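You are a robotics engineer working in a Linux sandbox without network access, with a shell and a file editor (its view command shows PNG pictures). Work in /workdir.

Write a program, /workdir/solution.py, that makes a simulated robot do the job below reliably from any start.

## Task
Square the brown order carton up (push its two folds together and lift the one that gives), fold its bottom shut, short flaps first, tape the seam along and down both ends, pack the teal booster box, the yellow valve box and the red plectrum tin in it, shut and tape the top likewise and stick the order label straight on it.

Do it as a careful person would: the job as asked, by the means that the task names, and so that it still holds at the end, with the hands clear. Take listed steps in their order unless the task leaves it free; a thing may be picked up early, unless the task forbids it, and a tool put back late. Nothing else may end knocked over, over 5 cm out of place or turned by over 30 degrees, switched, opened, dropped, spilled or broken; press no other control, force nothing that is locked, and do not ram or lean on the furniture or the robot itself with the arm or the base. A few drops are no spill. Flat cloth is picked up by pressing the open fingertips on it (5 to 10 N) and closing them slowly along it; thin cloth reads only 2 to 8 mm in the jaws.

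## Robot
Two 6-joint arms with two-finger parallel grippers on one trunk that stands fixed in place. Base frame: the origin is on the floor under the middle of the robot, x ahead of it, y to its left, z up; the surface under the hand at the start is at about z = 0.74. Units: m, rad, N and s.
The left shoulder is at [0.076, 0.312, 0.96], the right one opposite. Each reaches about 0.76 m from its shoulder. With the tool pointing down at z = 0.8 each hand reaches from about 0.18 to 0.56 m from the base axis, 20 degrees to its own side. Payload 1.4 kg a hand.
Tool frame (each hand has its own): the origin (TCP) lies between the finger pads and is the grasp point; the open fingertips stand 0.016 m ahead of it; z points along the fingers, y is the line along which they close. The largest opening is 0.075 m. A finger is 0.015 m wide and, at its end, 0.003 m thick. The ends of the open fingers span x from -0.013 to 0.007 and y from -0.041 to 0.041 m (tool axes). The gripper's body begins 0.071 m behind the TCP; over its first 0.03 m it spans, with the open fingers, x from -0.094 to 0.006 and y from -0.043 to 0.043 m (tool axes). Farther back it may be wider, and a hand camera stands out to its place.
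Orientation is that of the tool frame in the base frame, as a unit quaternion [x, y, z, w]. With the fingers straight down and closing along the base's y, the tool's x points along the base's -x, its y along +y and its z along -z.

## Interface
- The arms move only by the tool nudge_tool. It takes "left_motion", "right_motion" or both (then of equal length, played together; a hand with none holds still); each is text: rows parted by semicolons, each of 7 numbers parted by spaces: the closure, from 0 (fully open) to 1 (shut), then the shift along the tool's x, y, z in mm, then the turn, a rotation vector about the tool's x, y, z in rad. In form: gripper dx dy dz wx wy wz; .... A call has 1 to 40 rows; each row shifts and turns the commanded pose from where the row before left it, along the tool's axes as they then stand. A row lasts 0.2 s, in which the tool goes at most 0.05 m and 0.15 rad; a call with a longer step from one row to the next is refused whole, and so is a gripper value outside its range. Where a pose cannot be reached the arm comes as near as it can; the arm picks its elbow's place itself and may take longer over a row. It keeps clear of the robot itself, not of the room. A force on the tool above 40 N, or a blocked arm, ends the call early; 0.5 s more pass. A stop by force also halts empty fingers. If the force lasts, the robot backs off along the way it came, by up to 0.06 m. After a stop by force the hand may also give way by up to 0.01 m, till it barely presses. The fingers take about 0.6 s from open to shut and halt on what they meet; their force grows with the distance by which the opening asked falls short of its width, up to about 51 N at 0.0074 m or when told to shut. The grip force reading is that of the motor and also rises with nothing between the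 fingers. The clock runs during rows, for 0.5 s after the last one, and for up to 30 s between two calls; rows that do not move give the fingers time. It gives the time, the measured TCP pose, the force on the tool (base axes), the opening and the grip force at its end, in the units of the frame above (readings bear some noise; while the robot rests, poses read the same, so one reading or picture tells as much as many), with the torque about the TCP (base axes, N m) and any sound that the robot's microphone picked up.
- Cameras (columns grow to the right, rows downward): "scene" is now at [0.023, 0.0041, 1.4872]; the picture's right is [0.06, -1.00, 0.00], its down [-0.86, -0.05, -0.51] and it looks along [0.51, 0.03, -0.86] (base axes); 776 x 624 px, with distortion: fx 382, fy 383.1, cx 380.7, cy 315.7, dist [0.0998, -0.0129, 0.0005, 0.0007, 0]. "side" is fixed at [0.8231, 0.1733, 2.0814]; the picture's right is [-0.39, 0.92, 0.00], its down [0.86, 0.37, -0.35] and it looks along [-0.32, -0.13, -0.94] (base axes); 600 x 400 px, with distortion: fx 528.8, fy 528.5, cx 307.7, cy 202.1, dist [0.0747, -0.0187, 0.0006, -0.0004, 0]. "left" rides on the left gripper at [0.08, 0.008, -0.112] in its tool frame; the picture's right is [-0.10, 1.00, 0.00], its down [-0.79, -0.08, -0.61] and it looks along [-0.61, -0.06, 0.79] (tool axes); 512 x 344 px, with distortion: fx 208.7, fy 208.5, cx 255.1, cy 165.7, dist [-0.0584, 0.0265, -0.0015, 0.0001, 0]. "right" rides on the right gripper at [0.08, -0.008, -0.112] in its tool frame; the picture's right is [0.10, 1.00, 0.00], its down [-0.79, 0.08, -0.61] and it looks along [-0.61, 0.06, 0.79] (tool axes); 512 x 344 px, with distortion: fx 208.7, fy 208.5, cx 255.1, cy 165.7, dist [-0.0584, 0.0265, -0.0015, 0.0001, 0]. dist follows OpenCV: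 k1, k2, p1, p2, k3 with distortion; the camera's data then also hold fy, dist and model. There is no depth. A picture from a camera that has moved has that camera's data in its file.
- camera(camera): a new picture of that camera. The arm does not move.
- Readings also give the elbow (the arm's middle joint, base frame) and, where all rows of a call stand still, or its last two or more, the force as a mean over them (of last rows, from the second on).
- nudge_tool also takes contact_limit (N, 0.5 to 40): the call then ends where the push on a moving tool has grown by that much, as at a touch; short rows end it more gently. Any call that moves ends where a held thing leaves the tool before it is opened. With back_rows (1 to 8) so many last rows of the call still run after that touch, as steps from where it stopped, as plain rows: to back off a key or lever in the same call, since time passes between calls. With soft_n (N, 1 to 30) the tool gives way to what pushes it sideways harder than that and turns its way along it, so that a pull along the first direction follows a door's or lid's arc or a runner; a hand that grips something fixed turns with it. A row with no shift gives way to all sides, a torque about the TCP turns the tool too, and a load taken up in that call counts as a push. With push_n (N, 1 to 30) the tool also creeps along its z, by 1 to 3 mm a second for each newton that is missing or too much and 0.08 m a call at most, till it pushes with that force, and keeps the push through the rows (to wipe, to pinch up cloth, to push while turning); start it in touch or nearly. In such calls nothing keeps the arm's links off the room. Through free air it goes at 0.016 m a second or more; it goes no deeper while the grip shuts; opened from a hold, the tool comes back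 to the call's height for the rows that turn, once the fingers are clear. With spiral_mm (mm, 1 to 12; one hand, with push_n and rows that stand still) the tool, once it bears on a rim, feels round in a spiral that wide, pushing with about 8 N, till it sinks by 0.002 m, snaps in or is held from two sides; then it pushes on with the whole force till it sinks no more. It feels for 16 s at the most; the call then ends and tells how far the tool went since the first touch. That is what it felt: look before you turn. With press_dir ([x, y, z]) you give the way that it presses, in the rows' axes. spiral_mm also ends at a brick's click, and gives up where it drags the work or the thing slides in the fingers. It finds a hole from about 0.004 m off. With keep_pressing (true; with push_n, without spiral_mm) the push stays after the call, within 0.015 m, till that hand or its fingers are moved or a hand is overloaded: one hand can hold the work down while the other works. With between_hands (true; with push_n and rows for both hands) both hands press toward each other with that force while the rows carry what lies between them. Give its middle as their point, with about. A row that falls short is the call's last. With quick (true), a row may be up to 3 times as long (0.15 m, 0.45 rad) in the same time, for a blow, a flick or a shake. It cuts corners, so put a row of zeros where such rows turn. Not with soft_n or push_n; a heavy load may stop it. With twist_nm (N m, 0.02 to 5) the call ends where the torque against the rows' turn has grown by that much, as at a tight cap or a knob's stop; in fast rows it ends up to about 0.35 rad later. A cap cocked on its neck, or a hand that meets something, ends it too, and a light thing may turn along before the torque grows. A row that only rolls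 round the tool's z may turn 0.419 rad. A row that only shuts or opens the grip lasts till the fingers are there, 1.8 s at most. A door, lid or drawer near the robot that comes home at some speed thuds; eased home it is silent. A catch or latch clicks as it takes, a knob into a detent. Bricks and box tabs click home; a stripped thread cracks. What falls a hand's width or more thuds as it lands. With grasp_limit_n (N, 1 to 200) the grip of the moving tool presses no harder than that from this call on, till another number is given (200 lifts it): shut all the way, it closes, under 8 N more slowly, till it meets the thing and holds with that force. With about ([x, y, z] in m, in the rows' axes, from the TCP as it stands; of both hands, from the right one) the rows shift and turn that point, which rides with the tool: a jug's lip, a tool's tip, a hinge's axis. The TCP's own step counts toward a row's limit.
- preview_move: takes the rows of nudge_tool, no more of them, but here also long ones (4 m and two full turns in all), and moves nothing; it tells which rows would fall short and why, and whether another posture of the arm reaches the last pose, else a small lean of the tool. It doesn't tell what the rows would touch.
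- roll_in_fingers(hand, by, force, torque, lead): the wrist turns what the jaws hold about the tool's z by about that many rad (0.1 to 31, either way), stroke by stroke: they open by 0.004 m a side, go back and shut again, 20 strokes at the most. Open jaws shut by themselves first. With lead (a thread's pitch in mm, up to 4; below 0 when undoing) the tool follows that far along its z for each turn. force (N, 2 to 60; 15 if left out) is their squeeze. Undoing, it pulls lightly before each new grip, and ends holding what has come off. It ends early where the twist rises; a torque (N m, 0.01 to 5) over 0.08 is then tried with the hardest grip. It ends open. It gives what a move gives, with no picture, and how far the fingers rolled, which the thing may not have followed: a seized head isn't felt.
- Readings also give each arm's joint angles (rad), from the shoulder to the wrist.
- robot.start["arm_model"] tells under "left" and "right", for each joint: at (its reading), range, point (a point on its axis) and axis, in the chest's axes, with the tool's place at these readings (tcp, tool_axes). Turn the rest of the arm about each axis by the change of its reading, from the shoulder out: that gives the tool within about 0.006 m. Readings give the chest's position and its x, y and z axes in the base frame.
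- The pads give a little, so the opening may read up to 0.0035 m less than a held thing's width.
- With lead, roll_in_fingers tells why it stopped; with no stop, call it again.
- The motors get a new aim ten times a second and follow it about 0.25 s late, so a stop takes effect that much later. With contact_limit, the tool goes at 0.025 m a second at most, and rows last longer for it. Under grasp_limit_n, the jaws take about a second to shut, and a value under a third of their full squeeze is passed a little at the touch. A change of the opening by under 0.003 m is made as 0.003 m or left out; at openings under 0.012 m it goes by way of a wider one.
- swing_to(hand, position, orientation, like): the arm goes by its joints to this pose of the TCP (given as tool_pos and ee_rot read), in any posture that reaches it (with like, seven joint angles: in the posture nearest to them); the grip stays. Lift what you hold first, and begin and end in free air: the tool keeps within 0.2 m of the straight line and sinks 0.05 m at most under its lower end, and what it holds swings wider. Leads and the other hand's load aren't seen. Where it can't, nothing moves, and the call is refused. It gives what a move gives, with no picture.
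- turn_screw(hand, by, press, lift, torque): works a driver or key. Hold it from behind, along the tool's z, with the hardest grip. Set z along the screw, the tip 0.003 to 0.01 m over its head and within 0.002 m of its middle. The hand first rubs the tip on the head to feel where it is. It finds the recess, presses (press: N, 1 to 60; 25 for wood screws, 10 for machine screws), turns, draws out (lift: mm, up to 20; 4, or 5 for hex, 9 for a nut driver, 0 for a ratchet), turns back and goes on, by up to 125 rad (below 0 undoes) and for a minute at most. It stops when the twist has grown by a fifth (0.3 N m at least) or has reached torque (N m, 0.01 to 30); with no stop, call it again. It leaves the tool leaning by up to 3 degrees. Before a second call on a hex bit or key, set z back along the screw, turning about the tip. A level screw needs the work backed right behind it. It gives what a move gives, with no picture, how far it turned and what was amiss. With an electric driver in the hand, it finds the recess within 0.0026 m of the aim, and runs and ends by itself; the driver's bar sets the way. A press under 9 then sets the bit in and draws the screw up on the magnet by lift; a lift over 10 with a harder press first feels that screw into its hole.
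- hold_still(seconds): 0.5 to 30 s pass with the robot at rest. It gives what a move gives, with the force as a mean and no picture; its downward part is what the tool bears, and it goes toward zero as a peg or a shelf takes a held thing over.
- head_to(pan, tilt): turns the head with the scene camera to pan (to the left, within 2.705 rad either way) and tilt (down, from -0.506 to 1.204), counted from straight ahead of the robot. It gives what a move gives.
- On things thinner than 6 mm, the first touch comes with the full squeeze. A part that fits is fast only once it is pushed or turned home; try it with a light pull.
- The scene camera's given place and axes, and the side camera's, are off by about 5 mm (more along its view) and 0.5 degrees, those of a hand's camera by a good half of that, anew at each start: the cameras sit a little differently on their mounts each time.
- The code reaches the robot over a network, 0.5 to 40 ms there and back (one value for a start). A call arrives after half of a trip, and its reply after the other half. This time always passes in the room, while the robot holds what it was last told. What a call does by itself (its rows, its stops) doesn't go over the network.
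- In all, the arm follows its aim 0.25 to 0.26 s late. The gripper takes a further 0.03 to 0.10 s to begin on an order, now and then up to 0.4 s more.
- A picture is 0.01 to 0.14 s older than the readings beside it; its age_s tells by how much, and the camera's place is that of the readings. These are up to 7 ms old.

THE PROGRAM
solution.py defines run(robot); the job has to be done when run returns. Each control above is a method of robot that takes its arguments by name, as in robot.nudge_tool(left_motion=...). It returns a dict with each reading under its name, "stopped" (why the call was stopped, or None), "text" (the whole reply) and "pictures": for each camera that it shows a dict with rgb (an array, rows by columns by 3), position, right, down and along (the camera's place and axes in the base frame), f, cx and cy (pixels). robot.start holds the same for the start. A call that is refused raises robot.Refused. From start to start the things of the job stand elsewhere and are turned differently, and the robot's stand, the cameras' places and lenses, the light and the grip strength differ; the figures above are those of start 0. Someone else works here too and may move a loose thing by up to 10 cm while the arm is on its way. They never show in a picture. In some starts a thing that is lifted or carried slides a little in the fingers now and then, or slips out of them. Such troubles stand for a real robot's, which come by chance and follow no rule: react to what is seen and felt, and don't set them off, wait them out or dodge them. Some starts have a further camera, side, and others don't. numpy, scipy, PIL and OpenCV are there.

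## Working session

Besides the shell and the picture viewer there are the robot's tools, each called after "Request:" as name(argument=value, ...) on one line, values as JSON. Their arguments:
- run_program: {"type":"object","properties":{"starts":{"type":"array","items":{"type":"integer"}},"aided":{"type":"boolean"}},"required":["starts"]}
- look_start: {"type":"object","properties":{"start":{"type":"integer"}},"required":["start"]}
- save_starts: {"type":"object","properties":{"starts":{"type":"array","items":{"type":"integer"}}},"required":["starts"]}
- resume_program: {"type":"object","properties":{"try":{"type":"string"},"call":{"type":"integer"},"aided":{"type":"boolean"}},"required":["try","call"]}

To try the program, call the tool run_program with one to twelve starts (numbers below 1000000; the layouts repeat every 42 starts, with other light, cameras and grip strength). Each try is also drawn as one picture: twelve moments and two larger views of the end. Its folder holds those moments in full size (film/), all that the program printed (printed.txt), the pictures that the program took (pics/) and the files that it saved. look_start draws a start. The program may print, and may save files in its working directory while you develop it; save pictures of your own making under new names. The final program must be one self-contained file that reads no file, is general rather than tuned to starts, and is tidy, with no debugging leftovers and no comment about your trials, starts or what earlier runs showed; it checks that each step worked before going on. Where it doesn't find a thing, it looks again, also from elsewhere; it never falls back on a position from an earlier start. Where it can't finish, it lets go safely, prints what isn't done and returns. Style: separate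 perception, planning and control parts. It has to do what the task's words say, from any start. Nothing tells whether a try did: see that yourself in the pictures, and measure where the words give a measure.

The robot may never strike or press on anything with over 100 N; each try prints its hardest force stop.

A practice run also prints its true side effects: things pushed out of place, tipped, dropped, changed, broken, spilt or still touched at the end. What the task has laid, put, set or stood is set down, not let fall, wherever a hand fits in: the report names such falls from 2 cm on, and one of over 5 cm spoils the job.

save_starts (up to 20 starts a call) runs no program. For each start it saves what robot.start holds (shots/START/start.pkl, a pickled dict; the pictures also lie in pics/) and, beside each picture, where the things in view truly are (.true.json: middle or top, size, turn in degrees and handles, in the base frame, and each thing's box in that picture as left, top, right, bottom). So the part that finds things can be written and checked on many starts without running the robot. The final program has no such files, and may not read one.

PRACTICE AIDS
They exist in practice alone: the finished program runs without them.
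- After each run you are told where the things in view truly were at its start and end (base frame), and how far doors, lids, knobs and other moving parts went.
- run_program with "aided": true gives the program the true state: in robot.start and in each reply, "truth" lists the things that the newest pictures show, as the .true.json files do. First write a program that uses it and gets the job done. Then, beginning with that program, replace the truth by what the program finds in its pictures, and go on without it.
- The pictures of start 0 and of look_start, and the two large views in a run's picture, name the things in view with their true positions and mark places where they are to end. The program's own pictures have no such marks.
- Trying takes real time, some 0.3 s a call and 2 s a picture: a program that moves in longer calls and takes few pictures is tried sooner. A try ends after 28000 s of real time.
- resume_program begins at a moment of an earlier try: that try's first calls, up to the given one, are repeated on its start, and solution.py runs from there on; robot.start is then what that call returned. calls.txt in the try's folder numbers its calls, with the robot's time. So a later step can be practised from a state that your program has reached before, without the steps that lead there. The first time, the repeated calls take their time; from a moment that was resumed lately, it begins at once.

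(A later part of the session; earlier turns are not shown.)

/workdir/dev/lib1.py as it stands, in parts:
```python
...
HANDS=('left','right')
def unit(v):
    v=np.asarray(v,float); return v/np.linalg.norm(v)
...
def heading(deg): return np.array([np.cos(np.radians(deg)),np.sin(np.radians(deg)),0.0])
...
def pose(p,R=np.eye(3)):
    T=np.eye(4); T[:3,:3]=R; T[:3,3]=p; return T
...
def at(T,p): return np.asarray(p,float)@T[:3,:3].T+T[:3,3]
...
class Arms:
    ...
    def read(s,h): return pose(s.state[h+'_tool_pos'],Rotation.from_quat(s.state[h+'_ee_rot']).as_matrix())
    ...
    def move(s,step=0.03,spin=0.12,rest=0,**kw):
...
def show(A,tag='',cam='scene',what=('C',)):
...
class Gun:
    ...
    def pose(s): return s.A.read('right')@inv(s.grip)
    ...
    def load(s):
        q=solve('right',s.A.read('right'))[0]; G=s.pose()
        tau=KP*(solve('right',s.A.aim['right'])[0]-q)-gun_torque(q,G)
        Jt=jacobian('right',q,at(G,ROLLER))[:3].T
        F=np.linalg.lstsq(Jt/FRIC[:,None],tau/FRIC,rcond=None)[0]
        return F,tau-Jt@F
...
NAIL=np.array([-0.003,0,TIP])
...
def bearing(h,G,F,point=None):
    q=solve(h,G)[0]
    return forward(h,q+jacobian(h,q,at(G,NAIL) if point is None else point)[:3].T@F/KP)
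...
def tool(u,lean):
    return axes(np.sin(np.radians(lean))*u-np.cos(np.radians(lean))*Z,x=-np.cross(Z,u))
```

```bash
cd /workdir; cat dev/e9.py; cat dev/mk.py; cat dev/mont.py; cat tmp/ortho.py; ls runs
```

```text
def job(A,robot):
    def state(tag):
        T=show(A,tag); print('    tips',tip(A,'left'),tip(A,'right'),'w',A.width('right'),'lean',[round(np.degrees(np.arcsin(A.read(h)[:3,2]@u))) for h in HANDS]); return T
    c,u=np.array([0.465,0.09,0.74]),heading(-90)
    P=lambda a,z: c+a*u+z*Z
    for ll,lr,w in ((0,0,0),(20,-3,0),(12,28,0.012)):
        RL,RR=tool(u,ll),tool(u,-lr)
        A.closure['right']=1-w/0.075; lift=w/2*0.5; out=w/2*0.87
        A.move(step=0.015,left=TP(P(-0.12,0.02),RL),right=TP(P(0.272+out,0.03),RR)); A.move(left=TP(P(-0.12,-0.008),RL),right=TP(P(0.272+out,lift-0.008),RR),step=0.01)
        for F,up in ((4,-0.006),(10,0.01),(14,0.04),(20,0.04),(27,0.04)):
            d=unit(0.37*u+up*Z)
            A.move(step=0.008,left=bearing('left',TP(P(-0.11,-0.002),RL),F*u-4*Z),right=bearing('right',TP(P(0.252+out,lift+up),RR),-F*d))
            if F<12: continue
            T=state('%s %s'%(w,F))
            if T['C left wall']['now']>10: return
            if (tip(A,'right')-tip(A,'left'))@u<0.335: return
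        A.move(step=0.015,left=TP(P(-0.118,-0.006),RL),right=TP(P(0.265+out,0.0),RR))
        c,u=carton(truth(robot.camera(camera='scene')))
"""mk.py exp.py [try [call]] : lib + exp -> solution.py, with the aim of that moment embedded"""
import sys,pickle,glob,numpy as np
exp=sys.argv[1]; extra='RESUME=None\n'
if len(sys.argv)>2:
    d=glob.glob('/workdir/runs/%s*'%sys.argv[2])[0]
    calls=[l.split() for l in open(d+'/calls.txt') if l[0].isdigit()]
    moves=[c for c in calls if c[3]!='camera']
    c=moves[-1] if len(sys.argv)<4 else [c for c in moves if int(c[0])<=int(sys.argv[3])][-1]
    L=[l for l in pickle.load(open(d+'/log.pkl','rb')) if 'aim' in l]
    l=min(L,key=lambda l:abs(l['state']['t']-float(c[1])))
    assert abs(l['state']['t']-float(c[1]))<0.11,(l['state']['t'],c)
    extra='RESUME=%r\n'%dict(aim={h:v.tolist() for h,v in l['aim'].items()},closure=l.get('closure'))
    print('resume',d.split('/')[-1],'call',c[0])
run='''
def run(robot):
    A=Arms(robot)
    if RESUME:
        A.aim={h:np.array(v) for h,v in RESUME['aim'].items()}; A.closure=RESUME['closure'] or A.closure
    try: job(A,robot)
    finally: A.save()
'''
open('/workdir/solution.py','w').write(open('/workdir/dev/lib1.py').read()+extra+open('/workdir/dev/'+exp).read()+run)
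import sys,cv2,glob,numpy as np,os
def mont(files,cols,scale,out,flip=True,crop=None):
    ims=[]
    for f in files:
        im=cv2.imread(f)
        if flip and ('_left' in f or '_right' in f): im=im[::-1,::-1]
        if crop: im=im[crop[1]:crop[3],crop[0]:crop[2]]
        im=cv2.resize(im,None,fx=scale,fy=scale,interpolation=cv2.INTER_CUBIC if scale>1 else cv2.INTER_AREA)
        cv2.putText(im,os.path.basename(f)[:-4],(4,14),0,0.5,(0,255,255),1); ims.append(im)
    H=max(i.shape[0] for i in ims);W=max(i.shape[1] for i in ims)
    rows=(len(ims)+cols-1)//cols; o=np.zeros((rows*H,cols*W,3),np.uint8)
    for k,i in enumerate(ims): o[k//cols*H:k//cols*H+i.shape[0],k%cols*W:k%cols*W+i.shape[1]]=i
    cv2.imwrite(out,o)
if __name__=='__main__':
    crop=None; a=sys.argv[1:]
    if a[0].startswith('c='): crop=[int(v) for v in a[0][2:].split(',')]; a=a[1:]
    mont(a[2:],int(a[0]),float(a[1]),'/workdir/tmp/a.png',crop=crop)
import cv2,numpy as np,pickle,sys
def project(cam,P):
    P=np.asarray(P,float); d=P-np.asarray(cam['position'])
    x=d@np.asarray(cam['right']);y=d@np.asarray(cam['down']);z=d@np.asarray(cam['along'])
    x=x/z;y=y/z
    k1,k2,p1,p2,k3=cam['dist'];r2=x*x+y*y;g=1+k1*r2+k2*r2*r2+k3*r2**3
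    return np.stack([cam['f']*(x*g+2*p1*x*y+p2*(r2+2*x*x))+cam['cx'],cam['fy']*(y*g+p1*(r2+2*y*y)+2*p2*x*y)+cam['cy']],-1)
def ortho(cam,z,x0=0.15,x1=0.85,y0=-0.65,y1=0.5,res=0.002):
    xs=np.arange(x1,x0,-res);ys=np.arange(y1,y0,-res)
    X,Y=np.meshgrid(xs,ys,indexing='ij')
    uv=project(cam,np.stack([X,Y,np.full_like(X,z)],-1)).astype(np.float32)
    return cv2.remap(np.ascontiguousarray(cam['rgb'][...,::-1]),uv[...,0],uv[...,1],cv2.INTER_CUBIC)
import json
def load(f):
    c=json.load(open(f+'.json')); c['rgb']=cv2.imread(f+'.png')[...,::-1]; return c
def grid(o,x0,x1,y0,y1,res,s=0.1):
    for x in np.arange(np.ceil(x0/s)*s,x1,s):
        r=int((x1-x)/res); cv2.putText(o,'%.2f'%x,(2,r+4),0,0.4,(0,255,255),1)
        for y in np.arange(np.ceil(y0/s)*s,y1,s): cv2.circle(o,(int((y1-y)/res),r),1,(255,255,0),-1)
    for y in np.arange(np.ceil(y0/s)*s,y1,s):
        c=int((y1-y)/res); cv2.putText(o,'%.2f'%y,(c-14,10),0,0.35,(0,255,255),1)
    return o
def ray(c,u,v):
    K=np.array([[c['f'],0,c['cx']],[0,c['fy'],c['cy']],[0,0,1]])
    x,y=cv2.undistortPoints(np.array([[[u,v]]],float),K,np.array(c['dist'],float))[0,0]
    return np.array(c['position']),np.array(c['along'])+x*np.array(c['right'])+y*np.array(c['down'])
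004_start2
005_start2
006_start2
007_start2
008_start18
009_start8
010_start8
011_start8
012_start8
013_start8
014_start8
015_start8
016_start8
017_start8
018_start8
019_start8
020_start8
021_start8
022_start8
023_start8
```

View /workdir/start0/pics/000_scene.png

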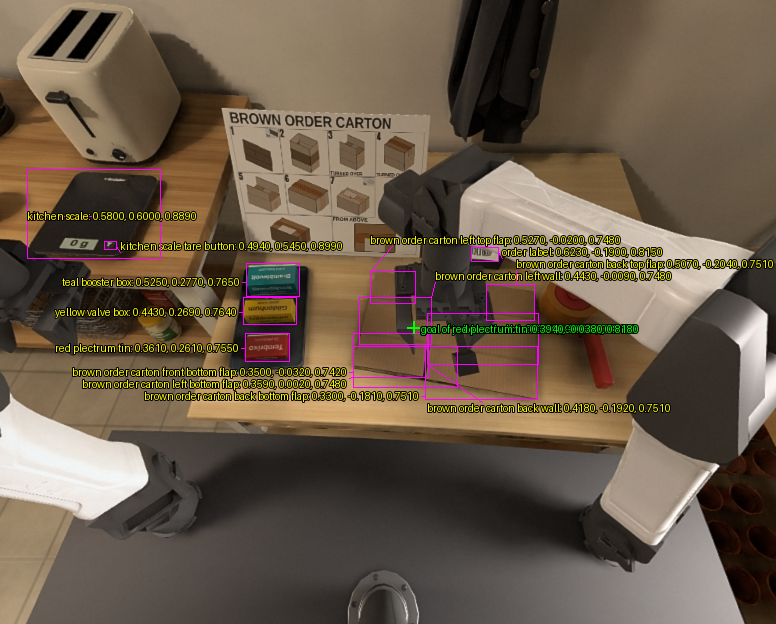

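```bash
cd /workdir; ls runs/023_start8 runs/023_start8/pics runs/023_start8/film; cat runs/023_start8/printed.txt; cat shots/8/pics/000_scene.true.json | head -c 5000; cat runs/019_start8/calls.txt | head -20
```

```text
runs/023_start8:
calls.txt
film
film.png
log.pkl
pics
printed.txt
solution.py

runs/023_start8/film:
00_0s.png
01_6s.png
02_14s.png
03_16s.png
04_21s.png
05_27s.png
06_30s.png
07_32s.png
08_39s.png
09_40s.png
10_43s.png
11_43s.png

runs/023_start8/pics:
013_scene.json
013_scene.png
015_scene.json
015_scene.png
017_scene.json
017_scene.png
019_scene.json
019_scene.png
026_scene.json
026_scene.png
028_scene.json
028_scene.png
030_scene.json
030_scene.png
032_scene.json
032_scene.png
039_scene.json
039_scene.png
041_scene.json
041_scene.png
043_scene.json
043_scene.png
0 14 t 14.2 C [0.464, 0.091, 0.747] -91.0 3  FL [-3.5, 15.4, 3.4] FR [-0.2, -14.0, -3.5]
    tips [0.467 0.198 0.74 ] [ 0.463 -0.162  0.761] w 0.0 lean [1, 0]
0 20 t 15.9 C [0.464, 0.091, 0.748] -91.0 3  FL [-8.0, 22.2, 4.0] FR [-1.8, -20.6, -1.7]
    tips [0.467 0.195 0.74 ] [ 0.463 -0.16   0.763] w 0.0 lean [2, -1]
0 27 t 17.6 C [0.464, 0.091, 0.748] -91.0 3  FL [-5.0, 27.9, 5.4] FR [0.2, -25.4, -1.1]
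    tips [0.467 0.193 0.741] [ 0.464 -0.157  0.763] w 0.0 lean [2, -1]
0 14 t 28.1 C [0.464, 0.095, 0.746] -91.0 2  FL [0.6, 14.4, 4.2] FR [0.8, -12.8, -2.5]
    tips [0.467 0.2   0.739] [ 0.464 -0.158  0.76 ] w 0.0 lean [20, 2]
0 20 t 29.6 C [0.463, 0.095, 0.747] -91.0 3  FL [-1.9, 20.7, 4.0] FR [6.8, -17.1, -2.3]
    tips [0.467 0.198 0.74 ] [ 0.464 -0.156  0.763] w 0.0 lean [21, 1]
  ! stopped in row 5 (right hand): the arm was blocked (hand on something outside); the commanded pose is now the measured one
0 27 t 31.7 C [0.463, 0.095, 0.745] -91.0 2 lw=6 FL [0.8, 1.4, 1.0] FR [-0.2, -2.3, 0.0]
    tips [0.468 0.204 0.739] [ 0.464 -0.162  0.764] w 0.0 lean [20, 3]
0.012 14 t 40.2 C [0.465, 0.091, 0.748] -95.0 2  FL [0.1, 15.5, 3.7] FR [0.0, -12.8, -3.4]
    tips [0.465 0.198 0.739] [ 0.456 -0.155  0.768] w 0.013 lean [14, -30]
0.012 20 t 41.6 C [0.465, 0.091, 0.748] -95.0 2  FL [0.0, 20.1, 2.7] FR [0.9, -19.1, -3.5]
    tips [0.465 0.196 0.74 ] [ 0.454 -0.152  0.77 ] w 0.0133 lean [14, -30]
0.012 27 t 43.4 C [0.466, 0.091, 0.743] -95.0 0 lw=11 FL [4.0, 26.2, 2.9] FR [4.1, -24.3, -1.1]
    tips [0.465 0.193 0.74 ] [ 0.458 -0.148  0.775] w 0.0137 lean [14, -31]
{"time_s": 0.0, "things": [{"name": "brown order carton", "centre": [0.465, 0.09, 0.742], "size": [0.22, 0.101, 0.004], "yaw": -90.0, "tilt": 0, "foot_top_z": [0.74, 0.743]}, {"name": "teal booster box", "centre": [0.403, 0.35, 0.765], "size": [0.105, 0.055, 0.042], "yaw": -90.0, "tilt": 0, "foot_top_z": [0.744, 0.786], "box": [295, 313, 334, 339]}, {"name": "brown order carton inside", "top": [0.42, 0.09, 0.818], "size": [0.208, 0.138], "yaw": -90.0}, {"name": "yellow valve box", "centre": [0.486, 0.35, 0.764], "size": [0.1, 0.04, 0.04], "yaw": -90.0, "tilt": 0, "foot_top_z": [0.744, 0.784], "box": [316, 299, 342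, 316]}, {"name": "red plectrum tin", "centre": [0.568, 0.35, 0.755], "size": [0.085, 0.052, 0.022], "yaw": -90.0, "tilt": 0, "foot_top_z": [0.744, 0.766], "box": [325, 279, 348, 298]}, {"name": "order label", "centre": [0.669, -0.15, 0.815], "size": [0.076, 0.114, 0.0], "yaw": -90.0, "tilt": 0, "foot_top_z": [0.814, 0.816]}, {"name": "brown order carton back bottom flap", "centre": [0.376, -0.06, 0.751], "handles": [[0.346, -0.096, 0.751]], "moves": "turns", "axis": [0.0, -1.0, 0.0], "pivot": [0.414, -0.06, 0.751], "now": 0.0, "shut_open": [90.0, 0.0], "box": [401, 348, 478, 392]}, {"name": "brown order carton front bottom flap", "centre": [0.376, 0.09, 0.742], "handles": [[0.346, 0.126, 0.742]], "moves": "turns", "axis": [0.0, 1.0, 0.0], "pivot": [0.414, 0.09, 0.742], "now": 0.0, "shut_open": [90.0, 0.0], "box": [353, 349, 422, 378]}, {"name": "brown order carton left bottom flap", "centre": [0.38, 0.125, 0.748], "handles": [[0.35, 0.101, 0.749]], "moves": "turns", "axis": [0.0, -1.0, 0.03], "pivot": [0.418, 0.125, 0.748], "now": 0.0, "shut_open": [90.0, 0.0], "box": [353, 336, 406, 368]}, {"name": "brown order carton back wall", "centre": [0.465, -0.06, 0.751], "moves": "turns", "axis": [-1.0, 0.0, 0.0], "pivot": [0.465, -0.17, 0.749], "now": 178.0, "shut_open": [90.0, 0.0], "box": [406, 321, 482, 368]}, {"name": "order tray", "centre": [0.485, 0.35, 0.746], "size": [0.15, 0.26, 0.012], "yaw": -90.0, "tilt": 0, "foot_top_z": [0.74, 0.752], "box": [289, 275, 359, 346]}, {"name": "brown order carton left wall", "centre": [0.465, 0.125, 0.748], "moves": "turns", "axis": [-1.0, 0.0, 0.0], "pivot": [0.465, 0.05, 0.749], "now": 2.0, "shut_open": [90.0, 0.0], "box": [361, 312, 413, 347]}, {"name": "brown order carton back top flap", "centre": [0.554, -0.06, 0.751], "handles":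 [[0.584, -0.06, 0.751]], "moves": "turns", "axis": [0.0, 1.0, 0.0], "pivot": [0.516, -0.06, 0.751], "now": 0.0, "shut_open": [90.0, 0.0], "box": [415, 304, 483, 338]}, {"name": "brown order carton left top flap", "centre": [0.55, 0.125, 0.748], "handles": [[0.58, 0.125, 0.748]], "moves": "turns", "axis": [0.0, 1.0, -0.03], "pivot": [0.512, 0.125, 0.748], "now": 0.0, "shut_open": [90.0, 0.0], "box": [371, 296, 417, 322]}, {"name": "brown order carton front top flap", "centre": [0.554, 0.09, 0.742], "handles": [[0.584, 0.09, 0.742]], "moves": "turns", "axis": [0.0, -1.0, 0.0], "pivot": [0.516, 0.09, 0.742], "now": 0.0, "shut_open": [90.0, 0.0], "box": [380, 296, 419, 322]}, {"name": "red tape gun", "centre": [0.496, -0.3, 0.769], "size": [0.307, 0.125, 0.058], "yaw": 0.0, "tilt": 0, "foot_top_z": [0.74, 0.798], "handles": [[0.402, -0.317, 0.769]], "box": [504, 336, 546, 409]}]}1 2.4 s nudge_tool
2 3.5 s nudge_tool
3 4.2 s nudge_tool
4 5.0 s nudge_tool
5 6.1 s nudge_tool
6 6.1 s camera
7 7.7 s nudge_tool
8 7.7 s camera
9 8.8 s nudge_tool
10 8.8 s camera
11 10.0 s nudge_tool
12 10.0 s camera
13 11.1 s nudge_tool
14 11.2 s camera
15 12.5 s nudge_tool
16 12.5 s camera
17 13.7 s nudge_tool
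18 13.7 s camera
```

```bash
cd /workdir; ls tmp pics; ls runs/009_start8/pics runs/010_start8/pics | head -60; grep -l left runs/*/calls.txt | head
```

```text
pics:

tmp:
a.png
b.png
ortho.py
z.py
runs/009_start8/pics:
000_left.json
000_left.png
000_right.json
000_right.png
000_scene.json
000_scene.png
000_side.json
000_side.png
008_left.json
008_left.png
014_right.json
014_right.png
015_scene.json
015_scene.png
018_scene.json
018_scene.png
020_scene.json
020_scene.png
022_scene.json
022_scene.png
024_scene.json
024_scene.png
026_scene.json
026_scene.png
028_scene.json
028_scene.png
030_scene.json
030_scene.png
032_scene.json
032_scene.png
034_scene.json
034_scene.png
037_scene.json
037_scene.png
039_scene.json
039_scene.png
041_scene.json
041_scene.png
044_scene.json
044_scene.png

runs/010_start8/pics:
000_left.json
000_left.png
000_right.json
000_right.png
000_scene.json
000_scene.png
000_side.json
000_side.png
009_scene.json
009_scene.png
024_right.json
024_right.png
028_scene.json
028_scene.png
035_scene.json
035_scene.png
```

View /workdir/runs/023_start8/film.png

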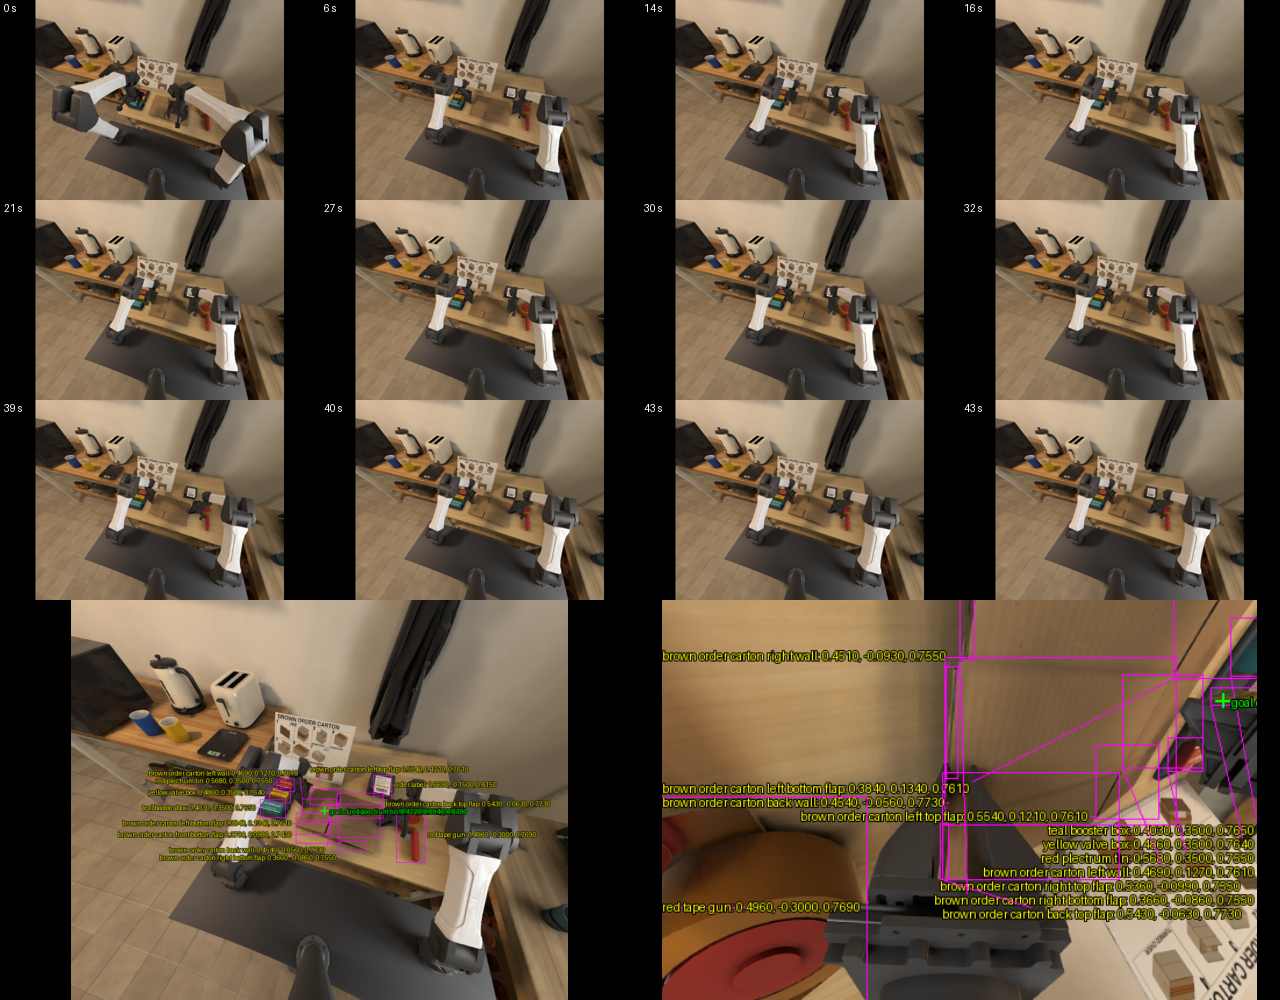

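```bash
cd /workdir; for d in runs/00[4-8]*; do echo $d; ls $d/pics | grep png | tr '\n' ' '; echo; done; python3 - <<'E'
import cv2
im=cv2.imread('/workdir/shots/0/pics/000_scene.png'); print(im.shape)
E
```

```text
runs/004_start2
000_left.png 000_right.png 000_scene.png 000_side.png 002_scene.png 008_right.png 010_right.png 012_right.png 014_right.png 017_right.png 021_right.png 024_right.png 026_right.png 030_left.png 033_left.png 
runs/005_start2
000_left.png 000_right.png 000_scene.png 000_side.png 004_right.png 007_right.png 011_right.png 013_right.png 017_left.png 019_left.png 
runs/006_start2
000_left.png 000_right.png 000_scene.png 000_side.png 005_right.png 007_right.png 008_scene.png 011_scene.png 013_left.png 019_scene.png 020_right.png 
runs/007_start2
000_left.png 000_right.png 000_scene.png 000_side.png 010_left.png 012_left.png 015_left.png 017_left.png 019_left.png 025_left.png 
runs/008_start18
000_left.png 000_right.png 000_scene.png 000_side.png 010_left.png 016_right.png 017_scene.png 
(624, 776, 3)
```

```bash
cd /workdir; python3 dev/mont.py 4 0.62 runs/004_start2/pics/0[0-3]*_left.png runs/004_start2/pics/0[0-3]*_right.png runs/005_start2/pics/01[79]_left.png runs/006_start2/pics/013_left.png
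```

```text
(no output)
```

View /workdir/tmp/a.png

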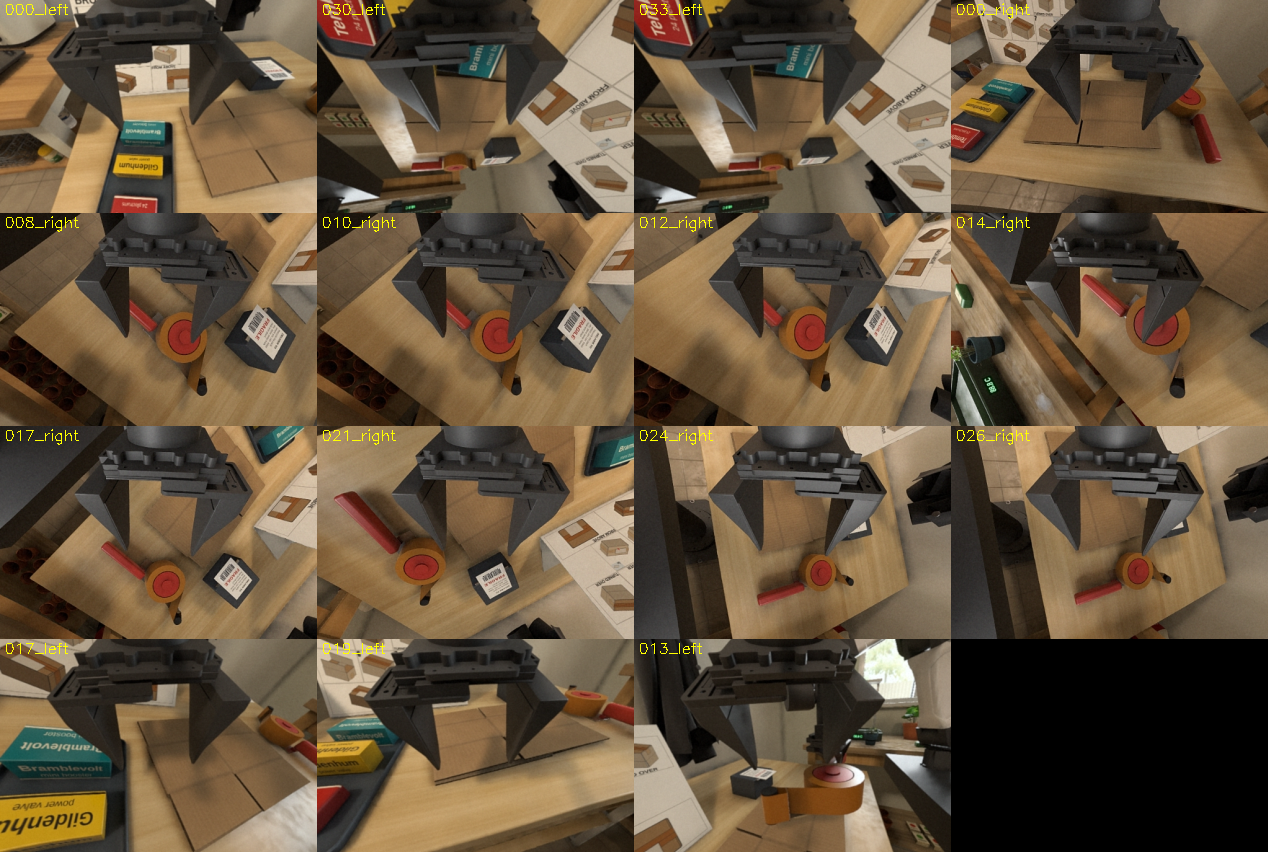

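```bash
cd /workdir; python3 - <<'E'
import cv2,glob,json,numpy as np
fs=[]
for d in sorted(glob.glob('shots/*')):
    c=json.load(open(d+'/pics/000_scene.json')); fs.append((c['f'],d))
print(sorted(fs)[-8:])
im=cv2.imread('shots/0/pics/000_scene.png')[100:265,215:440]
cv2.imwrite('tmp/a.png',cv2.resize(im,None,fx=5,fy=5,interpolation=cv2.INTER_CUBIC))
E
```

```text
[(358.9, 'shots/11'), (359.3, 'shots/16'), (360.4, 'shots/24'), (373.6, 'shots/32'), (373.8, 'shots/26'), (381.6, 'shots/1'), (382.0, 'shots/0'), (382.3, 'shots/19')]
```

View /workdir/tmp/a.png

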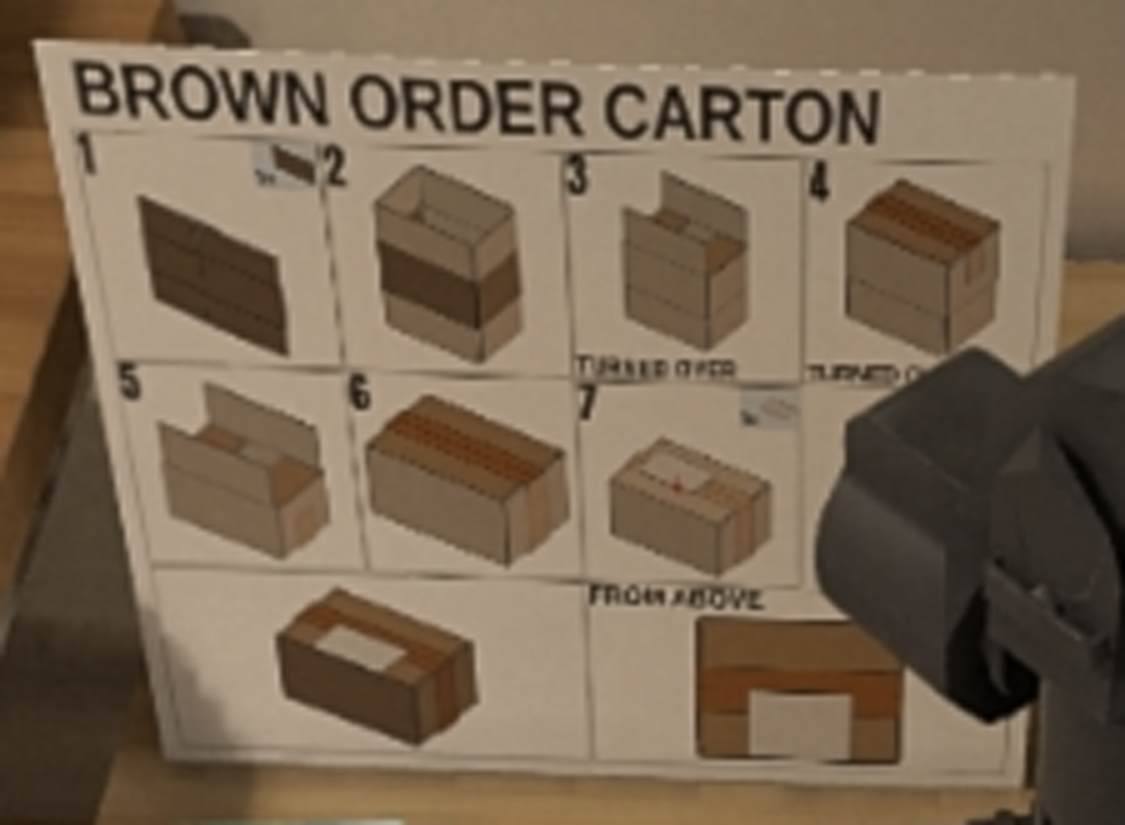

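```bash
cd /workdir; cat > dev/e10.py <<'E'
L,W,H,FL,TH=.22,.15,.10,.075,.0035
def held(h,p,R,off,F):
    return bearing(h,pose(p-R@off,R),F,p)
def job(A,robot):
    def state(tag):
        T=show(A,tag); a,b=at(A.read('left'),eL),at(A.read('right'),eR); print('    tips',a,b,'D %.3f'%np.linalg.norm(a-b),'lean',[round(np.degrees(np.arcsin(A.read(h)[:3,2]@u))) for h in HANDS]); return T
    c,u=np.array([0.465,0.09,0.74]),heading(-90)
    P=lambda a,z: c+a*u+z*Z
    w=0.012; RL,RR=tool(u,30),tool(u,-30); A.closure['right']=1-w/0.075
    eL=NAIL-0.003*Y; eR=NAIL+(w/2+0.003)*Y; O=np.zeros(3)
    A.move(step=0.015,left=held('left',P(-0.12,0.02),RL,eL,O),right=held('right',P(0.272,0.035),RR,eR,O))
    A.move(step=0.01,left=held('left',P(-0.12,-0.005),RL,eL,O),right=held('right',P(0.272,0.001),RR,eR,O))
    A.move(step=0.008,left=held('left',P(-0.11,0),RL,eL,4*u-4*Z),right=held('right',P(0.26,0.003),RR,eR,-4*u))
    state('touch')
    def arc(th,F):
        t=np.radians(th); p=P(0.11+W*np.cos(t),TH+W*np.sin(t)); d=unit(p-P(-0.11,TH))
        return held('left',P(-0.11,0),RL,eL,F*(d@u)*u-4*Z),held('right',p,RR,eR,-F*d)
    for th,F in ((2,10),(12,16),(14,22),(25,20),(35,15),(50,12),(65,10),(80,8),(95,7)):
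        l,r=arc(th,F); A.move(step=0.008,left=l,right=r); state('%d %d'%(th,F))
    A.move(step=0.015,left=held('left',P(-0.115,0),RL,eL,-3*Z),right=held('right',P(0.25,0.14),RR,eR,O)); state('free')
    robot.hold_still(seconds=5); state('free')
E
python3 dev/mk.py e10.py 019 5
```

```text
resume 019_start8 call 5
```

Request:
resume_program(try="019_start8", call=5, aided=true)

```text
start 8: the program ran to its end; ended at 31 s after 26 calls; force stops 0; side effects: none; picture: runs/024_start8/film.png
truly, at the start (base frame, m): brown order carton middle [0.465, 0.09, 0.742], turned -90.0 degrees; teal booster box middle [0.403, 0.35, 0.765], turned -90.0 degrees; brown order carton inside top [0.42, 0.09, 0.818], turned -90.0 degrees; yellow valve box middle [0.486, 0.35, 0.764], turned -90.0 degrees; red plectrum tin middle [0.568, 0.35, 0.755], turned -90.0 degrees; order label middle [0.669, -0.15, 0.815], turned -90.0 degrees; brown order carton back bottom flap middle [0.376, -0.06, 0.751], turned to 0.0 degrees (shut 90.0, open 0.0); brown order carton front bottom flap middle [0.376, 0.09, 0.742], turned to 0.0 degrees (shut 90.0, open 0.0); brown order carton left bottom flap middle [0.38, 0.125, 0.748], turned to 0.0 degrees (shut 90.0, open 0.0); brown order carton back wall middle [0.465, -0.06, 0.751], turned to 178.0 degrees (shut 90.0, open 0.0); order tray middle [0.485, 0.35, 0.746], turned -90.0 degrees; brown order carton left wall middle [0.465, 0.125, 0.748], turned to 2.0 degrees (shut 90.0, open 0.0); brown order carton back top flap middle [0.554, -0.06, 0.751], turned to 0.0 degrees (shut 90.0, open 0.0); brown order carton left top flap middle [0.55, 0.125, 0.748], turned to 0.0 degrees (shut 90.0, open 0.0); brown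 order carton front top flap middle [0.554, 0.09, 0.742], turned to 0.0 degrees (shut 90.0, open 0.0); red tape gun middle [0.496, -0.3, 0.769], turned 0.0 degrees
truly, at the end (base frame, m): brown order carton middle [0.463, 0.087, 0.742], turned -91.0 degrees; teal booster box middle [0.403, 0.35, 0.765], turned -90.0 degrees; brown order carton inside top [0.418, 0.088, 0.818], turned -91.0 degrees; yellow valve box middle [0.486, 0.35, 0.764], turned -90.0 degrees; red plectrum tin middle [0.568, 0.35, 0.755], turned -90.0 degrees; order label middle [0.669, -0.15, 0.815], turned -90.0 degrees; brown order carton left wall middle [0.463, 0.138, 0.79], turned to 36.6 degrees (shut 90.0, open 0.0); brown order carton left bottom flap middle [0.378, 0.139, 0.79], turned to 0.0 degrees (shut 90.0, open 0.0); brown order carton left top flap middle [0.548, 0.137, 0.79], turned to 0.0 degrees (shut 90.0, open 0.0); brown order carton right wall middle [0.461, -0.084, 0.787], turned to 36.6 degrees (shut 90.0, open 0.0); order tray middle [0.485, 0.35, 0.746], turned -90.0 degrees; brown order carton back wall middle [0.461, -0.033, 0.835], turned to 143.4 degrees (shut 90.0, open 0.0); brown order carton front bottom flap middle [0.374, 0.088, 0.742], turned to 0.0 degrees (shut 90.0, open 0.0); brown order carton front top flap middle [0.552, 0.086, 0.742], turned to 0.0 degrees (shut 90.0, open 0.0); brown order carton right top flap middle [0.545, -0.085, 0.787], turned to -0.0 degrees (shut 90.0, open 0.0); brown order carton right bottom flap middle [0.376, -0.083, 0.787], turned to -0.0 degrees (shut 90.0, open 0.0)
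truly, parts that move: brown order carton back bottom flap turns from 90 (shut) to 0 (open) degrees: 0 at the start, 0 to 0 on the way, 0 at the end; brown order carton front bottom flap turns from 90 (shut) to 0 (open) degrees: 0 at the start, 0 to 0 on the way, 0 at the end; brown order carton left bottom flap turns from 90 (shut) to 0 (open) degrees: 0 at the start, 0 to 0 on the way, 0 at the end; brown order carton back wall turns from 90 (shut) to 0 (open) degrees: 178 at the start, 83.7 to 178 on the way, 143.4 at the end; brown order carton left wall turns from 90 (shut) to 0 (open) degrees: 2 at the start, 2 to 96.3 on the way, 36.6 at the end; brown order carton back top flap turns from 90 (shut) to 0 (open) degrees: 0 at the start, 0 to 0 on the way, 0 at the end; brown order carton left top flap turns from 90 (shut) to 0 (open) degrees: 0 at the start, 0 to 0 on the way, 0 at the end; brown order carton front top flap turns from 90 (shut) to 0 (open) degrees: 0 at the start, 0 to 0 on the way, 0 at the end
touch t 10.1 C [0.465, 0.087, 0.742] -90.0 0  FL [0.8, 1.3, 2.5] FR [-1.0, -0.8, 2.2]
    tips [0.467 0.194 0.743] [ 0.468 -0.156  0.756] D 0.350 lean [31, -33]
2 10 t 11.5 C [0.465, 0.087, 0.742] -90.0 0  FL [-2.8, 6.8, 3.5] FR [-0.6, -6.4, -0.4]
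    tips [0.466 0.192 0.742] [ 0.468 -0.154  0.757] D 0.346 lean [31, -33]
12 16 t 13.2 C [0.463, 0.087, 0.743] -91.0 1  FL [3.8, 12.9, 3.0] FR [3.1, -12.1, -4.1]
    tips [0.466 0.189 0.743] [ 0.459 -0.152  0.764] D 0.342 lean [31, -33]
14 22 t 14.6 C [0.463, 0.087, 0.742] -91.0 0 lw=6 FL [-1.1, 18.4, 3.7] FR [3.8, -18.0, -2.8]
    tips [0.466 0.188 0.743] [ 0.458 -0.15   0.768] D 0.338 lean [32, -33]
25 20 t 16.0 C [0.463, 0.086, 0.742] -91.0 0 lw=17 FL [-2.4, 16.6, 4.5] FR [1.1, -17.3, -0.7]
    tips [0.466 0.188 0.743] [ 0.459 -0.145  0.796] D 0.338 lean [32, -33]
35 15 t 17.2 C [0.463, 0.086, 0.742] -91.0 0 lw=27 FL [-2.4, 13.2, 2.6] FR [0.7, -13.0, -0.2]
    tips [0.466 0.19  0.743] [ 0.459 -0.137  0.82 ] D 0.336 lean [31, -32]
50 12 t 18.6 C [0.463, 0.086, 0.742] -91.0 0 lw=44 FL [-3.4, 9.6, 1.9] FR [-0.1, -9.8, 3.8]
    tips [0.466 0.192 0.742] [ 0.46  -0.112  0.856] D 0.324 lean [31, -32]
65 10 t 19.9 C [0.463, 0.086, 0.742] -91.0 0 lw=62 FL [0.3, 6.0, 2.4] FR [-0.8, -7.5, 6.7]
    tips [0.466 0.193 0.741] [ 0.46  -0.075  0.885] D 0.304 lean [31, -33]
80 8 t 21.3 C [0.462, 0.086, 0.742] -91.0 0 lw=81 FL [-3.2, 3.1, 2.5] FR [-10.2, -5.5, 1.6]
    tips [0.466 0.194 0.74 ] [ 0.46  -0.03   0.902] D 0.276 lean [30, -34]
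95 7 t 22.9 C [0.463, 0.086, 0.742] -91.0 0 lw=96 rw=96 FL [1.7, 2.9, 3.9] FR [-8.7, -6.7, 1.7]
    tips [0.466 0.194 0.74 ] [0.46  0.009 0.904] D 0.248 lean [30, -34]
free t 25.8 C [0.463, 0.087, 0.742] -91.0 0 lw=37 FL [-3.8, -3.3, 2.6] FR [9.4, 0.1, -0.4]
    tips [0.466 0.198 0.74 ] [ 0.467 -0.157  0.871] D 0.379 lean [30, -31]
free t 25.8 C [0.463, 0.087, 0.742] -91.0 0 lw=37 FL [-3.8, -3.3, 2.6] FR [9.4, 0.1, -0.4]
    tips [0.466 0.198 0.74 ] [ 0.467 -0.157  0.871] D 0.379 lean [30, -31]
```

```bash
cd /workdir; cat runs/024_start8/calls.txt | tail -8; cat > dev/e11.py <<'E'
L,W,H,FL,TH=.22,.15,.10,.075,.0035
def held(h,p,R,off,F):
    return bearing(h,pose(p-R@off,R),F,p)
def job(A,robot):
    def state(tag):
        T=show(A,tag); a,b=at(A.read('left'),eL),at(A.read('right'),eR); print('    tips',a,b,'D %.3f'%np.linalg.norm(a-b)); return T
    c,u=np.array([0.465,0.09,0.74]),heading(-90)
    P=lambda a,z: c+a*u+z*Z
    w=0.012; RL,RR=tool(u,30),tool(u,-30); A.closure['right']=1-w/0.075
    eL=NAIL-0.003*Y; eR=NAIL+(w/2+0.003)*Y; O=np.zeros(3)
    def arc(th,F):
        t=np.radians(th); p=P(0.11+W*np.cos(t),TH+W*np.sin(t)); d=unit(p-P(-0.11,TH))
        return held('left',P(-0.11,0),RL,eL,F*(d@u)*u-4*Z),held('right',p,RR,eR,-F*d)
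    robot.hold_still(seconds=30); state('held')
    A.move(step=0.015,left=held('left',P(-0.115,0),RL,eL,-3*Z),right=held('right',P(0.25,0.16),RR,eR,O)); state('free')
    robot.hold_still(seconds=20); state('free')
E
python3 dev/mk.py e11.py 024 22
```

```text
24 21.3 s nudge_tool
25 21.3 s camera
26 22.9 s nudge_tool
27 22.9 s camera
28 25.8 s nudge_tool
29 25.9 s camera
30 31.4 s hold_still
31 31.4 s camera
resume 024_start8 call 22
```

```bash
cd /workdir; python3 dev/mk.py e11.py 024 26
```

```text
resume 024_start8 call 26
```

Request:
resume_program(try="024_start8", call=26, aided=true)

```text
start 8: the program ran to its end; ended at 77 s after 6 calls; force stops 0; side effects: none; picture: runs/025_start8/film.png
truly, at the start (base frame, m): brown order carton middle [0.465, 0.09, 0.742], turned -90.0 degrees; teal booster box middle [0.403, 0.35, 0.765], turned -90.0 degrees; brown order carton inside top [0.42, 0.09, 0.818], turned -90.0 degrees; yellow valve box middle [0.486, 0.35, 0.764], turned -90.0 degrees; red plectrum tin middle [0.568, 0.35, 0.755], turned -90.0 degrees; order label middle [0.669, -0.15, 0.815], turned -90.0 degrees; brown order carton back bottom flap middle [0.376, -0.06, 0.751], turned to 0.0 degrees (shut 90.0, open 0.0); brown order carton front bottom flap middle [0.376, 0.09, 0.742], turned to 0.0 degrees (shut 90.0, open 0.0); brown order carton left bottom flap middle [0.38, 0.125, 0.748], turned to 0.0 degrees (shut 90.0, open 0.0); brown order carton back wall middle [0.465, -0.06, 0.751], turned to 178.0 degrees (shut 90.0, open 0.0); order tray middle [0.485, 0.35, 0.746], turned -90.0 degrees; brown order carton left wall middle [0.465, 0.125, 0.748], turned to 2.0 degrees (shut 90.0, open 0.0);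 brown order carton back top flap middle [0.554, -0.06, 0.751], turned to 0.0 degrees (shut 90.0, open 0.0); brown order carton left top flap middle [0.55, 0.125, 0.748], turned to 0.0 degrees (shut 90.0, open 0.0); brown order carton front top flap middle [0.554, 0.09, 0.742], turned to 0.0 degrees (shut 90.0, open 0.0); red tape gun middle [0.496, -0.3, 0.769], turned 0.0 degrees
truly, at the end (base frame, m): brown order carton middle [0.463, 0.087, 0.742], turned -91.0 degrees; teal booster box middle [0.403, 0.35, 0.765], turned -90.0 degrees; brown order carton inside top [0.418, 0.087, 0.818], turned -91.0 degrees; yellow valve box middle [0.486, 0.35, 0.764], turned -90.0 degrees; red plectrum tin middle [0.568, 0.35, 0.755], turned -90.0 degrees; order label middle [0.669, -0.15, 0.815], turned -90.0 degrees; brown order carton left wall middle [0.464, 0.147, 0.8], turned to 47.6 degrees (shut 90.0, open 0.0); brown order carton left bottom flap middle [0.379, 0.148, 0.8], turned to 0.0 degrees (shut 90.0, open 0.0); brown order carton left top flap middle [0.549, 0.146, 0.8], turned to 0.2 degrees (shut 90.0, open 0.0); brown order carton right wall middle [0.461, -0.076, 0.798], turned to 47.6 degrees (shut 90.0, open 0.0); order tray middle [0.485, 0.35, 0.746], turned -90.0 degrees; brown order carton front bottom flap middle [0.374, 0.087, 0.742], turned to 0.0 degrees (shut 90.0, open 0.0); brown order carton front top flap middle [0.552, 0.086, 0.742], turned to 0.0 degrees (shut 90.0, open 0.0); brown order carton back wall middle [0.462, -0.015, 0.856], turned to 132.4 degrees (shut 90.0, open 0.0); brown order carton right bottom flap middle [0.376, -0.075, 0.798], turned to -0.0 degrees (shut 90.0, open 0.0); brown order carton back top flap middle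 [0.551, -0.015, 0.856], turned to 0.0 degrees (shut 90.0, open 0.0)
truly, parts that move: brown order carton back bottom flap turns from 90 (shut) to 0 (open) degrees: 0 at the start, 0 to 0 on the way, 0 at the end; brown order carton front bottom flap turns from 90 (shut) to 0 (open) degrees: 0 at the start, 0 to 0 on the way, 0 at the end; brown order carton left bottom flap turns from 90 (shut) to 0 (open) degrees: 0 at the start, 0 to 0 on the way, 0 at the end; brown order carton back wall turns from 90 (shut) to 0 (open) degrees: 178 at the start, 82.9 to 178 on the way, 132.4 at the end; brown order carton left wall turns from 90 (shut) to 0 (open) degrees: 2 at the start, 2 to 97.1 on the way, 47.6 at the end; brown order carton back top flap turns from 90 (shut) to 0 (open) degrees: 0 at the start, 0 to 0 on the way, 0 at the end; brown order carton left top flap turns from 90 (shut) to 0 (open) degrees: 0 at the start, 0 to 0.2 on the way, 0.2 at the end; brown order carton front top flap turns from 90 (shut) to 0 (open) degrees: 0 at the start, 0 to 0 on the way, 0 at the end
held t 22.9 C [0.463, 0.086, 0.742] -91.0 0 lw=97 rw=97 FL [1.1, 3.4, 2.8] FR [-9.5, -5.6, 2.6]
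    tips [0.466 0.194 0.74 ] [0.46  0.009 0.905] D 0.248
free t 56.4 C [0.463, 0.087, 0.742] -91.0 0 lw=48 FL [-3.7, -2.7, 3.0] FR [9.8, -0.1, -0.2]
    tips [0.466 0.198 0.74 ] [ 0.467 -0.157  0.892] D 0.386
free t 56.4 C [0.463, 0.087, 0.742] -91.0 0 lw=48 FL [-3.7, -2.7, 3.0] FR [9.8, -0.1, -0.2]
    tips [0.466 0.198 0.74 ] [ 0.467 -0.157  0.892] D 0.386
```

```bash
cd /workdir; cat > dev/e11.py <<'E'
L,W,H,FL,TH=.22,.15,.10,.075,.0035
def held(h,p,R,off,F):
    return bearing(h,pose(p-R@off,R),F,p)
def job(A,robot):
    def state(tag):
        T=show(A,tag); return T
    c,u=np.array([0.465,0.09,0.74]),heading(-90)
    P=lambda a,z: c+a*u+z*Z
    w=0.012; RL,RR=tool(u,30),tool(u,-30); A.closure['right']=1-w/0.075
    eL=NAIL-0.003*Y; eR=NAIL+(w/2+0.003)*Y; O=np.zeros(3)
    for i in range(5): robot.hold_still(seconds=30)
    state('held')
    A.move(step=0.015,left=held('left',P(-0.115,0),RL,eL,-3*Z),right=held('right',P(0.25,0.16),RR,eR,O)); state('free')
    robot.hold_still(seconds=30); state('free')
E
python3 dev/mk.py e11.py 024 26
```

```text
resume 024_start8 call 26
```

Request:
resume_program(try="024_start8", call=26, aided=true)

```text
start 8: the program ran to its end; ended at 209 s after 10 calls; force stops 0; side effects: none; picture: runs/026_start8/film.png
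truly, at the start (base frame, m): brown order carton middle [0.465, 0.09, 0.742], turned -90.0 degrees; teal booster box middle [0.403, 0.35, 0.765], turned -90.0 degrees; brown order carton inside top [0.42, 0.09, 0.818], turned -90.0 degrees; yellow valve box middle [0.486, 0.35, 0.764], turned -90.0 degrees; red plectrum tin middle [0.568, 0.35, 0.755], turned -90.0 degrees; order label middle [0.669, -0.15, 0.815], turned -90.0 degrees; brown order carton back bottom flap middle [0.376, -0.06, 0.751], turned to 0.0 degrees (shut 90.0, open 0.0); brown order carton front bottom flap middle [0.376, 0.09, 0.742], turned to 0.0 degrees (shut 90.0, open 0.0); brown order carton left bottom flap middle [0.38, 0.125, 0.748], turned to 0.0 degrees (shut 90.0, open 0.0); brown order carton back wall middle [0.465, -0.06, 0.751], turned to 178.0 degrees (shut 90.0, open 0.0); order tray middle [0.485, 0.35, 0.746], turned -90.0 degrees; brown order carton left wall middle [0.465, 0.125, 0.748], turned to 2.0 degrees (shut 90.0, open 0.0); brown order carton back top flap middle [0.554, -0.06, 0.751], turned to 0.0 degrees (shut 90.0, open 0.0); brown order carton left top flap middle [0.55, 0.125, 0.748], turned to 0.0 degrees (shut 90.0, open 0.0); brown order carton front top flap middle [0.554, 0.09, 0.742], turned to 0.0 degrees (shut 90.0, open 0.0); red tape gun middle [0.496, -0.3, 0.769], turned 0.0 degrees
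truly, at the end (base frame, m): brown order carton middle [0.463, 0.086, 0.742], turned -91.0 degrees; teal booster box middle [0.403, 0.35, 0.765], turned -90.0 degrees; brown order carton inside top [0.418, 0.087, 0.818], turned -91.0 degrees; yellow valve box middle [0.486, 0.35, 0.764], turned -90.0 degrees; red plectrum tin middle [0.568, 0.35, 0.755], turned -90.0 degrees; order label middle [0.669, -0.15, 0.815], turned -90.0 degrees; brown order carton left wall middle [0.464, 0.148, 0.801], turned to 48.2 degrees (shut 90.0, open 0.0); brown order carton left bottom flap middle [0.379, 0.149, 0.801], turned to -0.0 degrees (shut 90.0, open 0.0); brown order carton left top flap middle [0.549, 0.147, 0.801], turned to 0.4 degrees (shut 90.0, open 0.0); brown order carton right wall middle [0.461, -0.075, 0.798], turned to 48.2 degrees (shut 90.0, open 0.0); order tray middle [0.485, 0.35, 0.746], turned -90.0 degrees; brown order carton front bottom flap middle [0.374, 0.087, 0.742], turned to 0.0 degrees (shut 90.0, open 0.0); brown order carton back wall middle [0.462, -0.014, 0.857], turned to 131.8 degrees (shut 90.0, open 0.0); brown order carton right bottom flap middle [0.376, -0.074, 0.798], turned to 0.0 degrees (shut 90.0, open 0.0); brown order carton back top flap middle [0.551, -0.015, 0.857], turned to 0.0 degrees (shut 90.0, open 0.0); brown order carton back bottom flap middle [0.373, -0.013, 0.857], turned to 0.0 degrees (shut 90.0, open 0.0)
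truly, parts that move: brown order carton back bottom flap turns from 90 (shut) to 0 (open) degrees: 0 at the start, 0 to 0 on the way, 0 at the end; brown order carton front bottom flap turns from 90 (shut) to 0 (open) degrees: 0 at the start, 0 to 0 on the way, 0 at the end; brown order carton left bottom flap turns from 90 (shut) to 0 (open) degrees: 0 at the start, 0 to 0 on the way, -0 at the end; brown order carton back wall turns from 90 (shut) to 0 (open) degrees: 178 at the start, 82.3 to 178 on the way, 131.8 at the end; brown order carton left wall turns from 90 (shut) to 0 (open) degrees: 2 at the start, 2 to 97.7 on the way, 48.2 at the end; brown order carton back top flap turns from 90 (shut) to 0 (open) degrees: 0 at the start, 0 to 0 on the way, 0 at the end; brown order carton left top flap turns from 90 (shut) to 0 (open) degrees: 0 at the start, 0 to 0.4 on the way, 0.4 at the end; brown order carton front top flap turns from 90 (shut) to 0 (open) degrees: 0 at the start, 0 to 0 on the way, 0 at the end
held t 22.9 C [0.463, 0.086, 0.742] -91.0 0 lw=98 rw=98 FL [1.1, 3.4, 2.8] FR [-9.5, -5.6, 2.6]
free t 178.4 C [0.463, 0.086, 0.742] -91.0 0 lw=48 rw=48 FL [-2.0, -2.0, 2.1] FR [8.1, 0.4, -1.0]
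free t 178.4 C [0.463, 0.086, 0.742] -91.0 0 lw=48 rw=48 FL [-2.0, -2.0, 2.1] FR [8.1, 0.4, -1.0]
```

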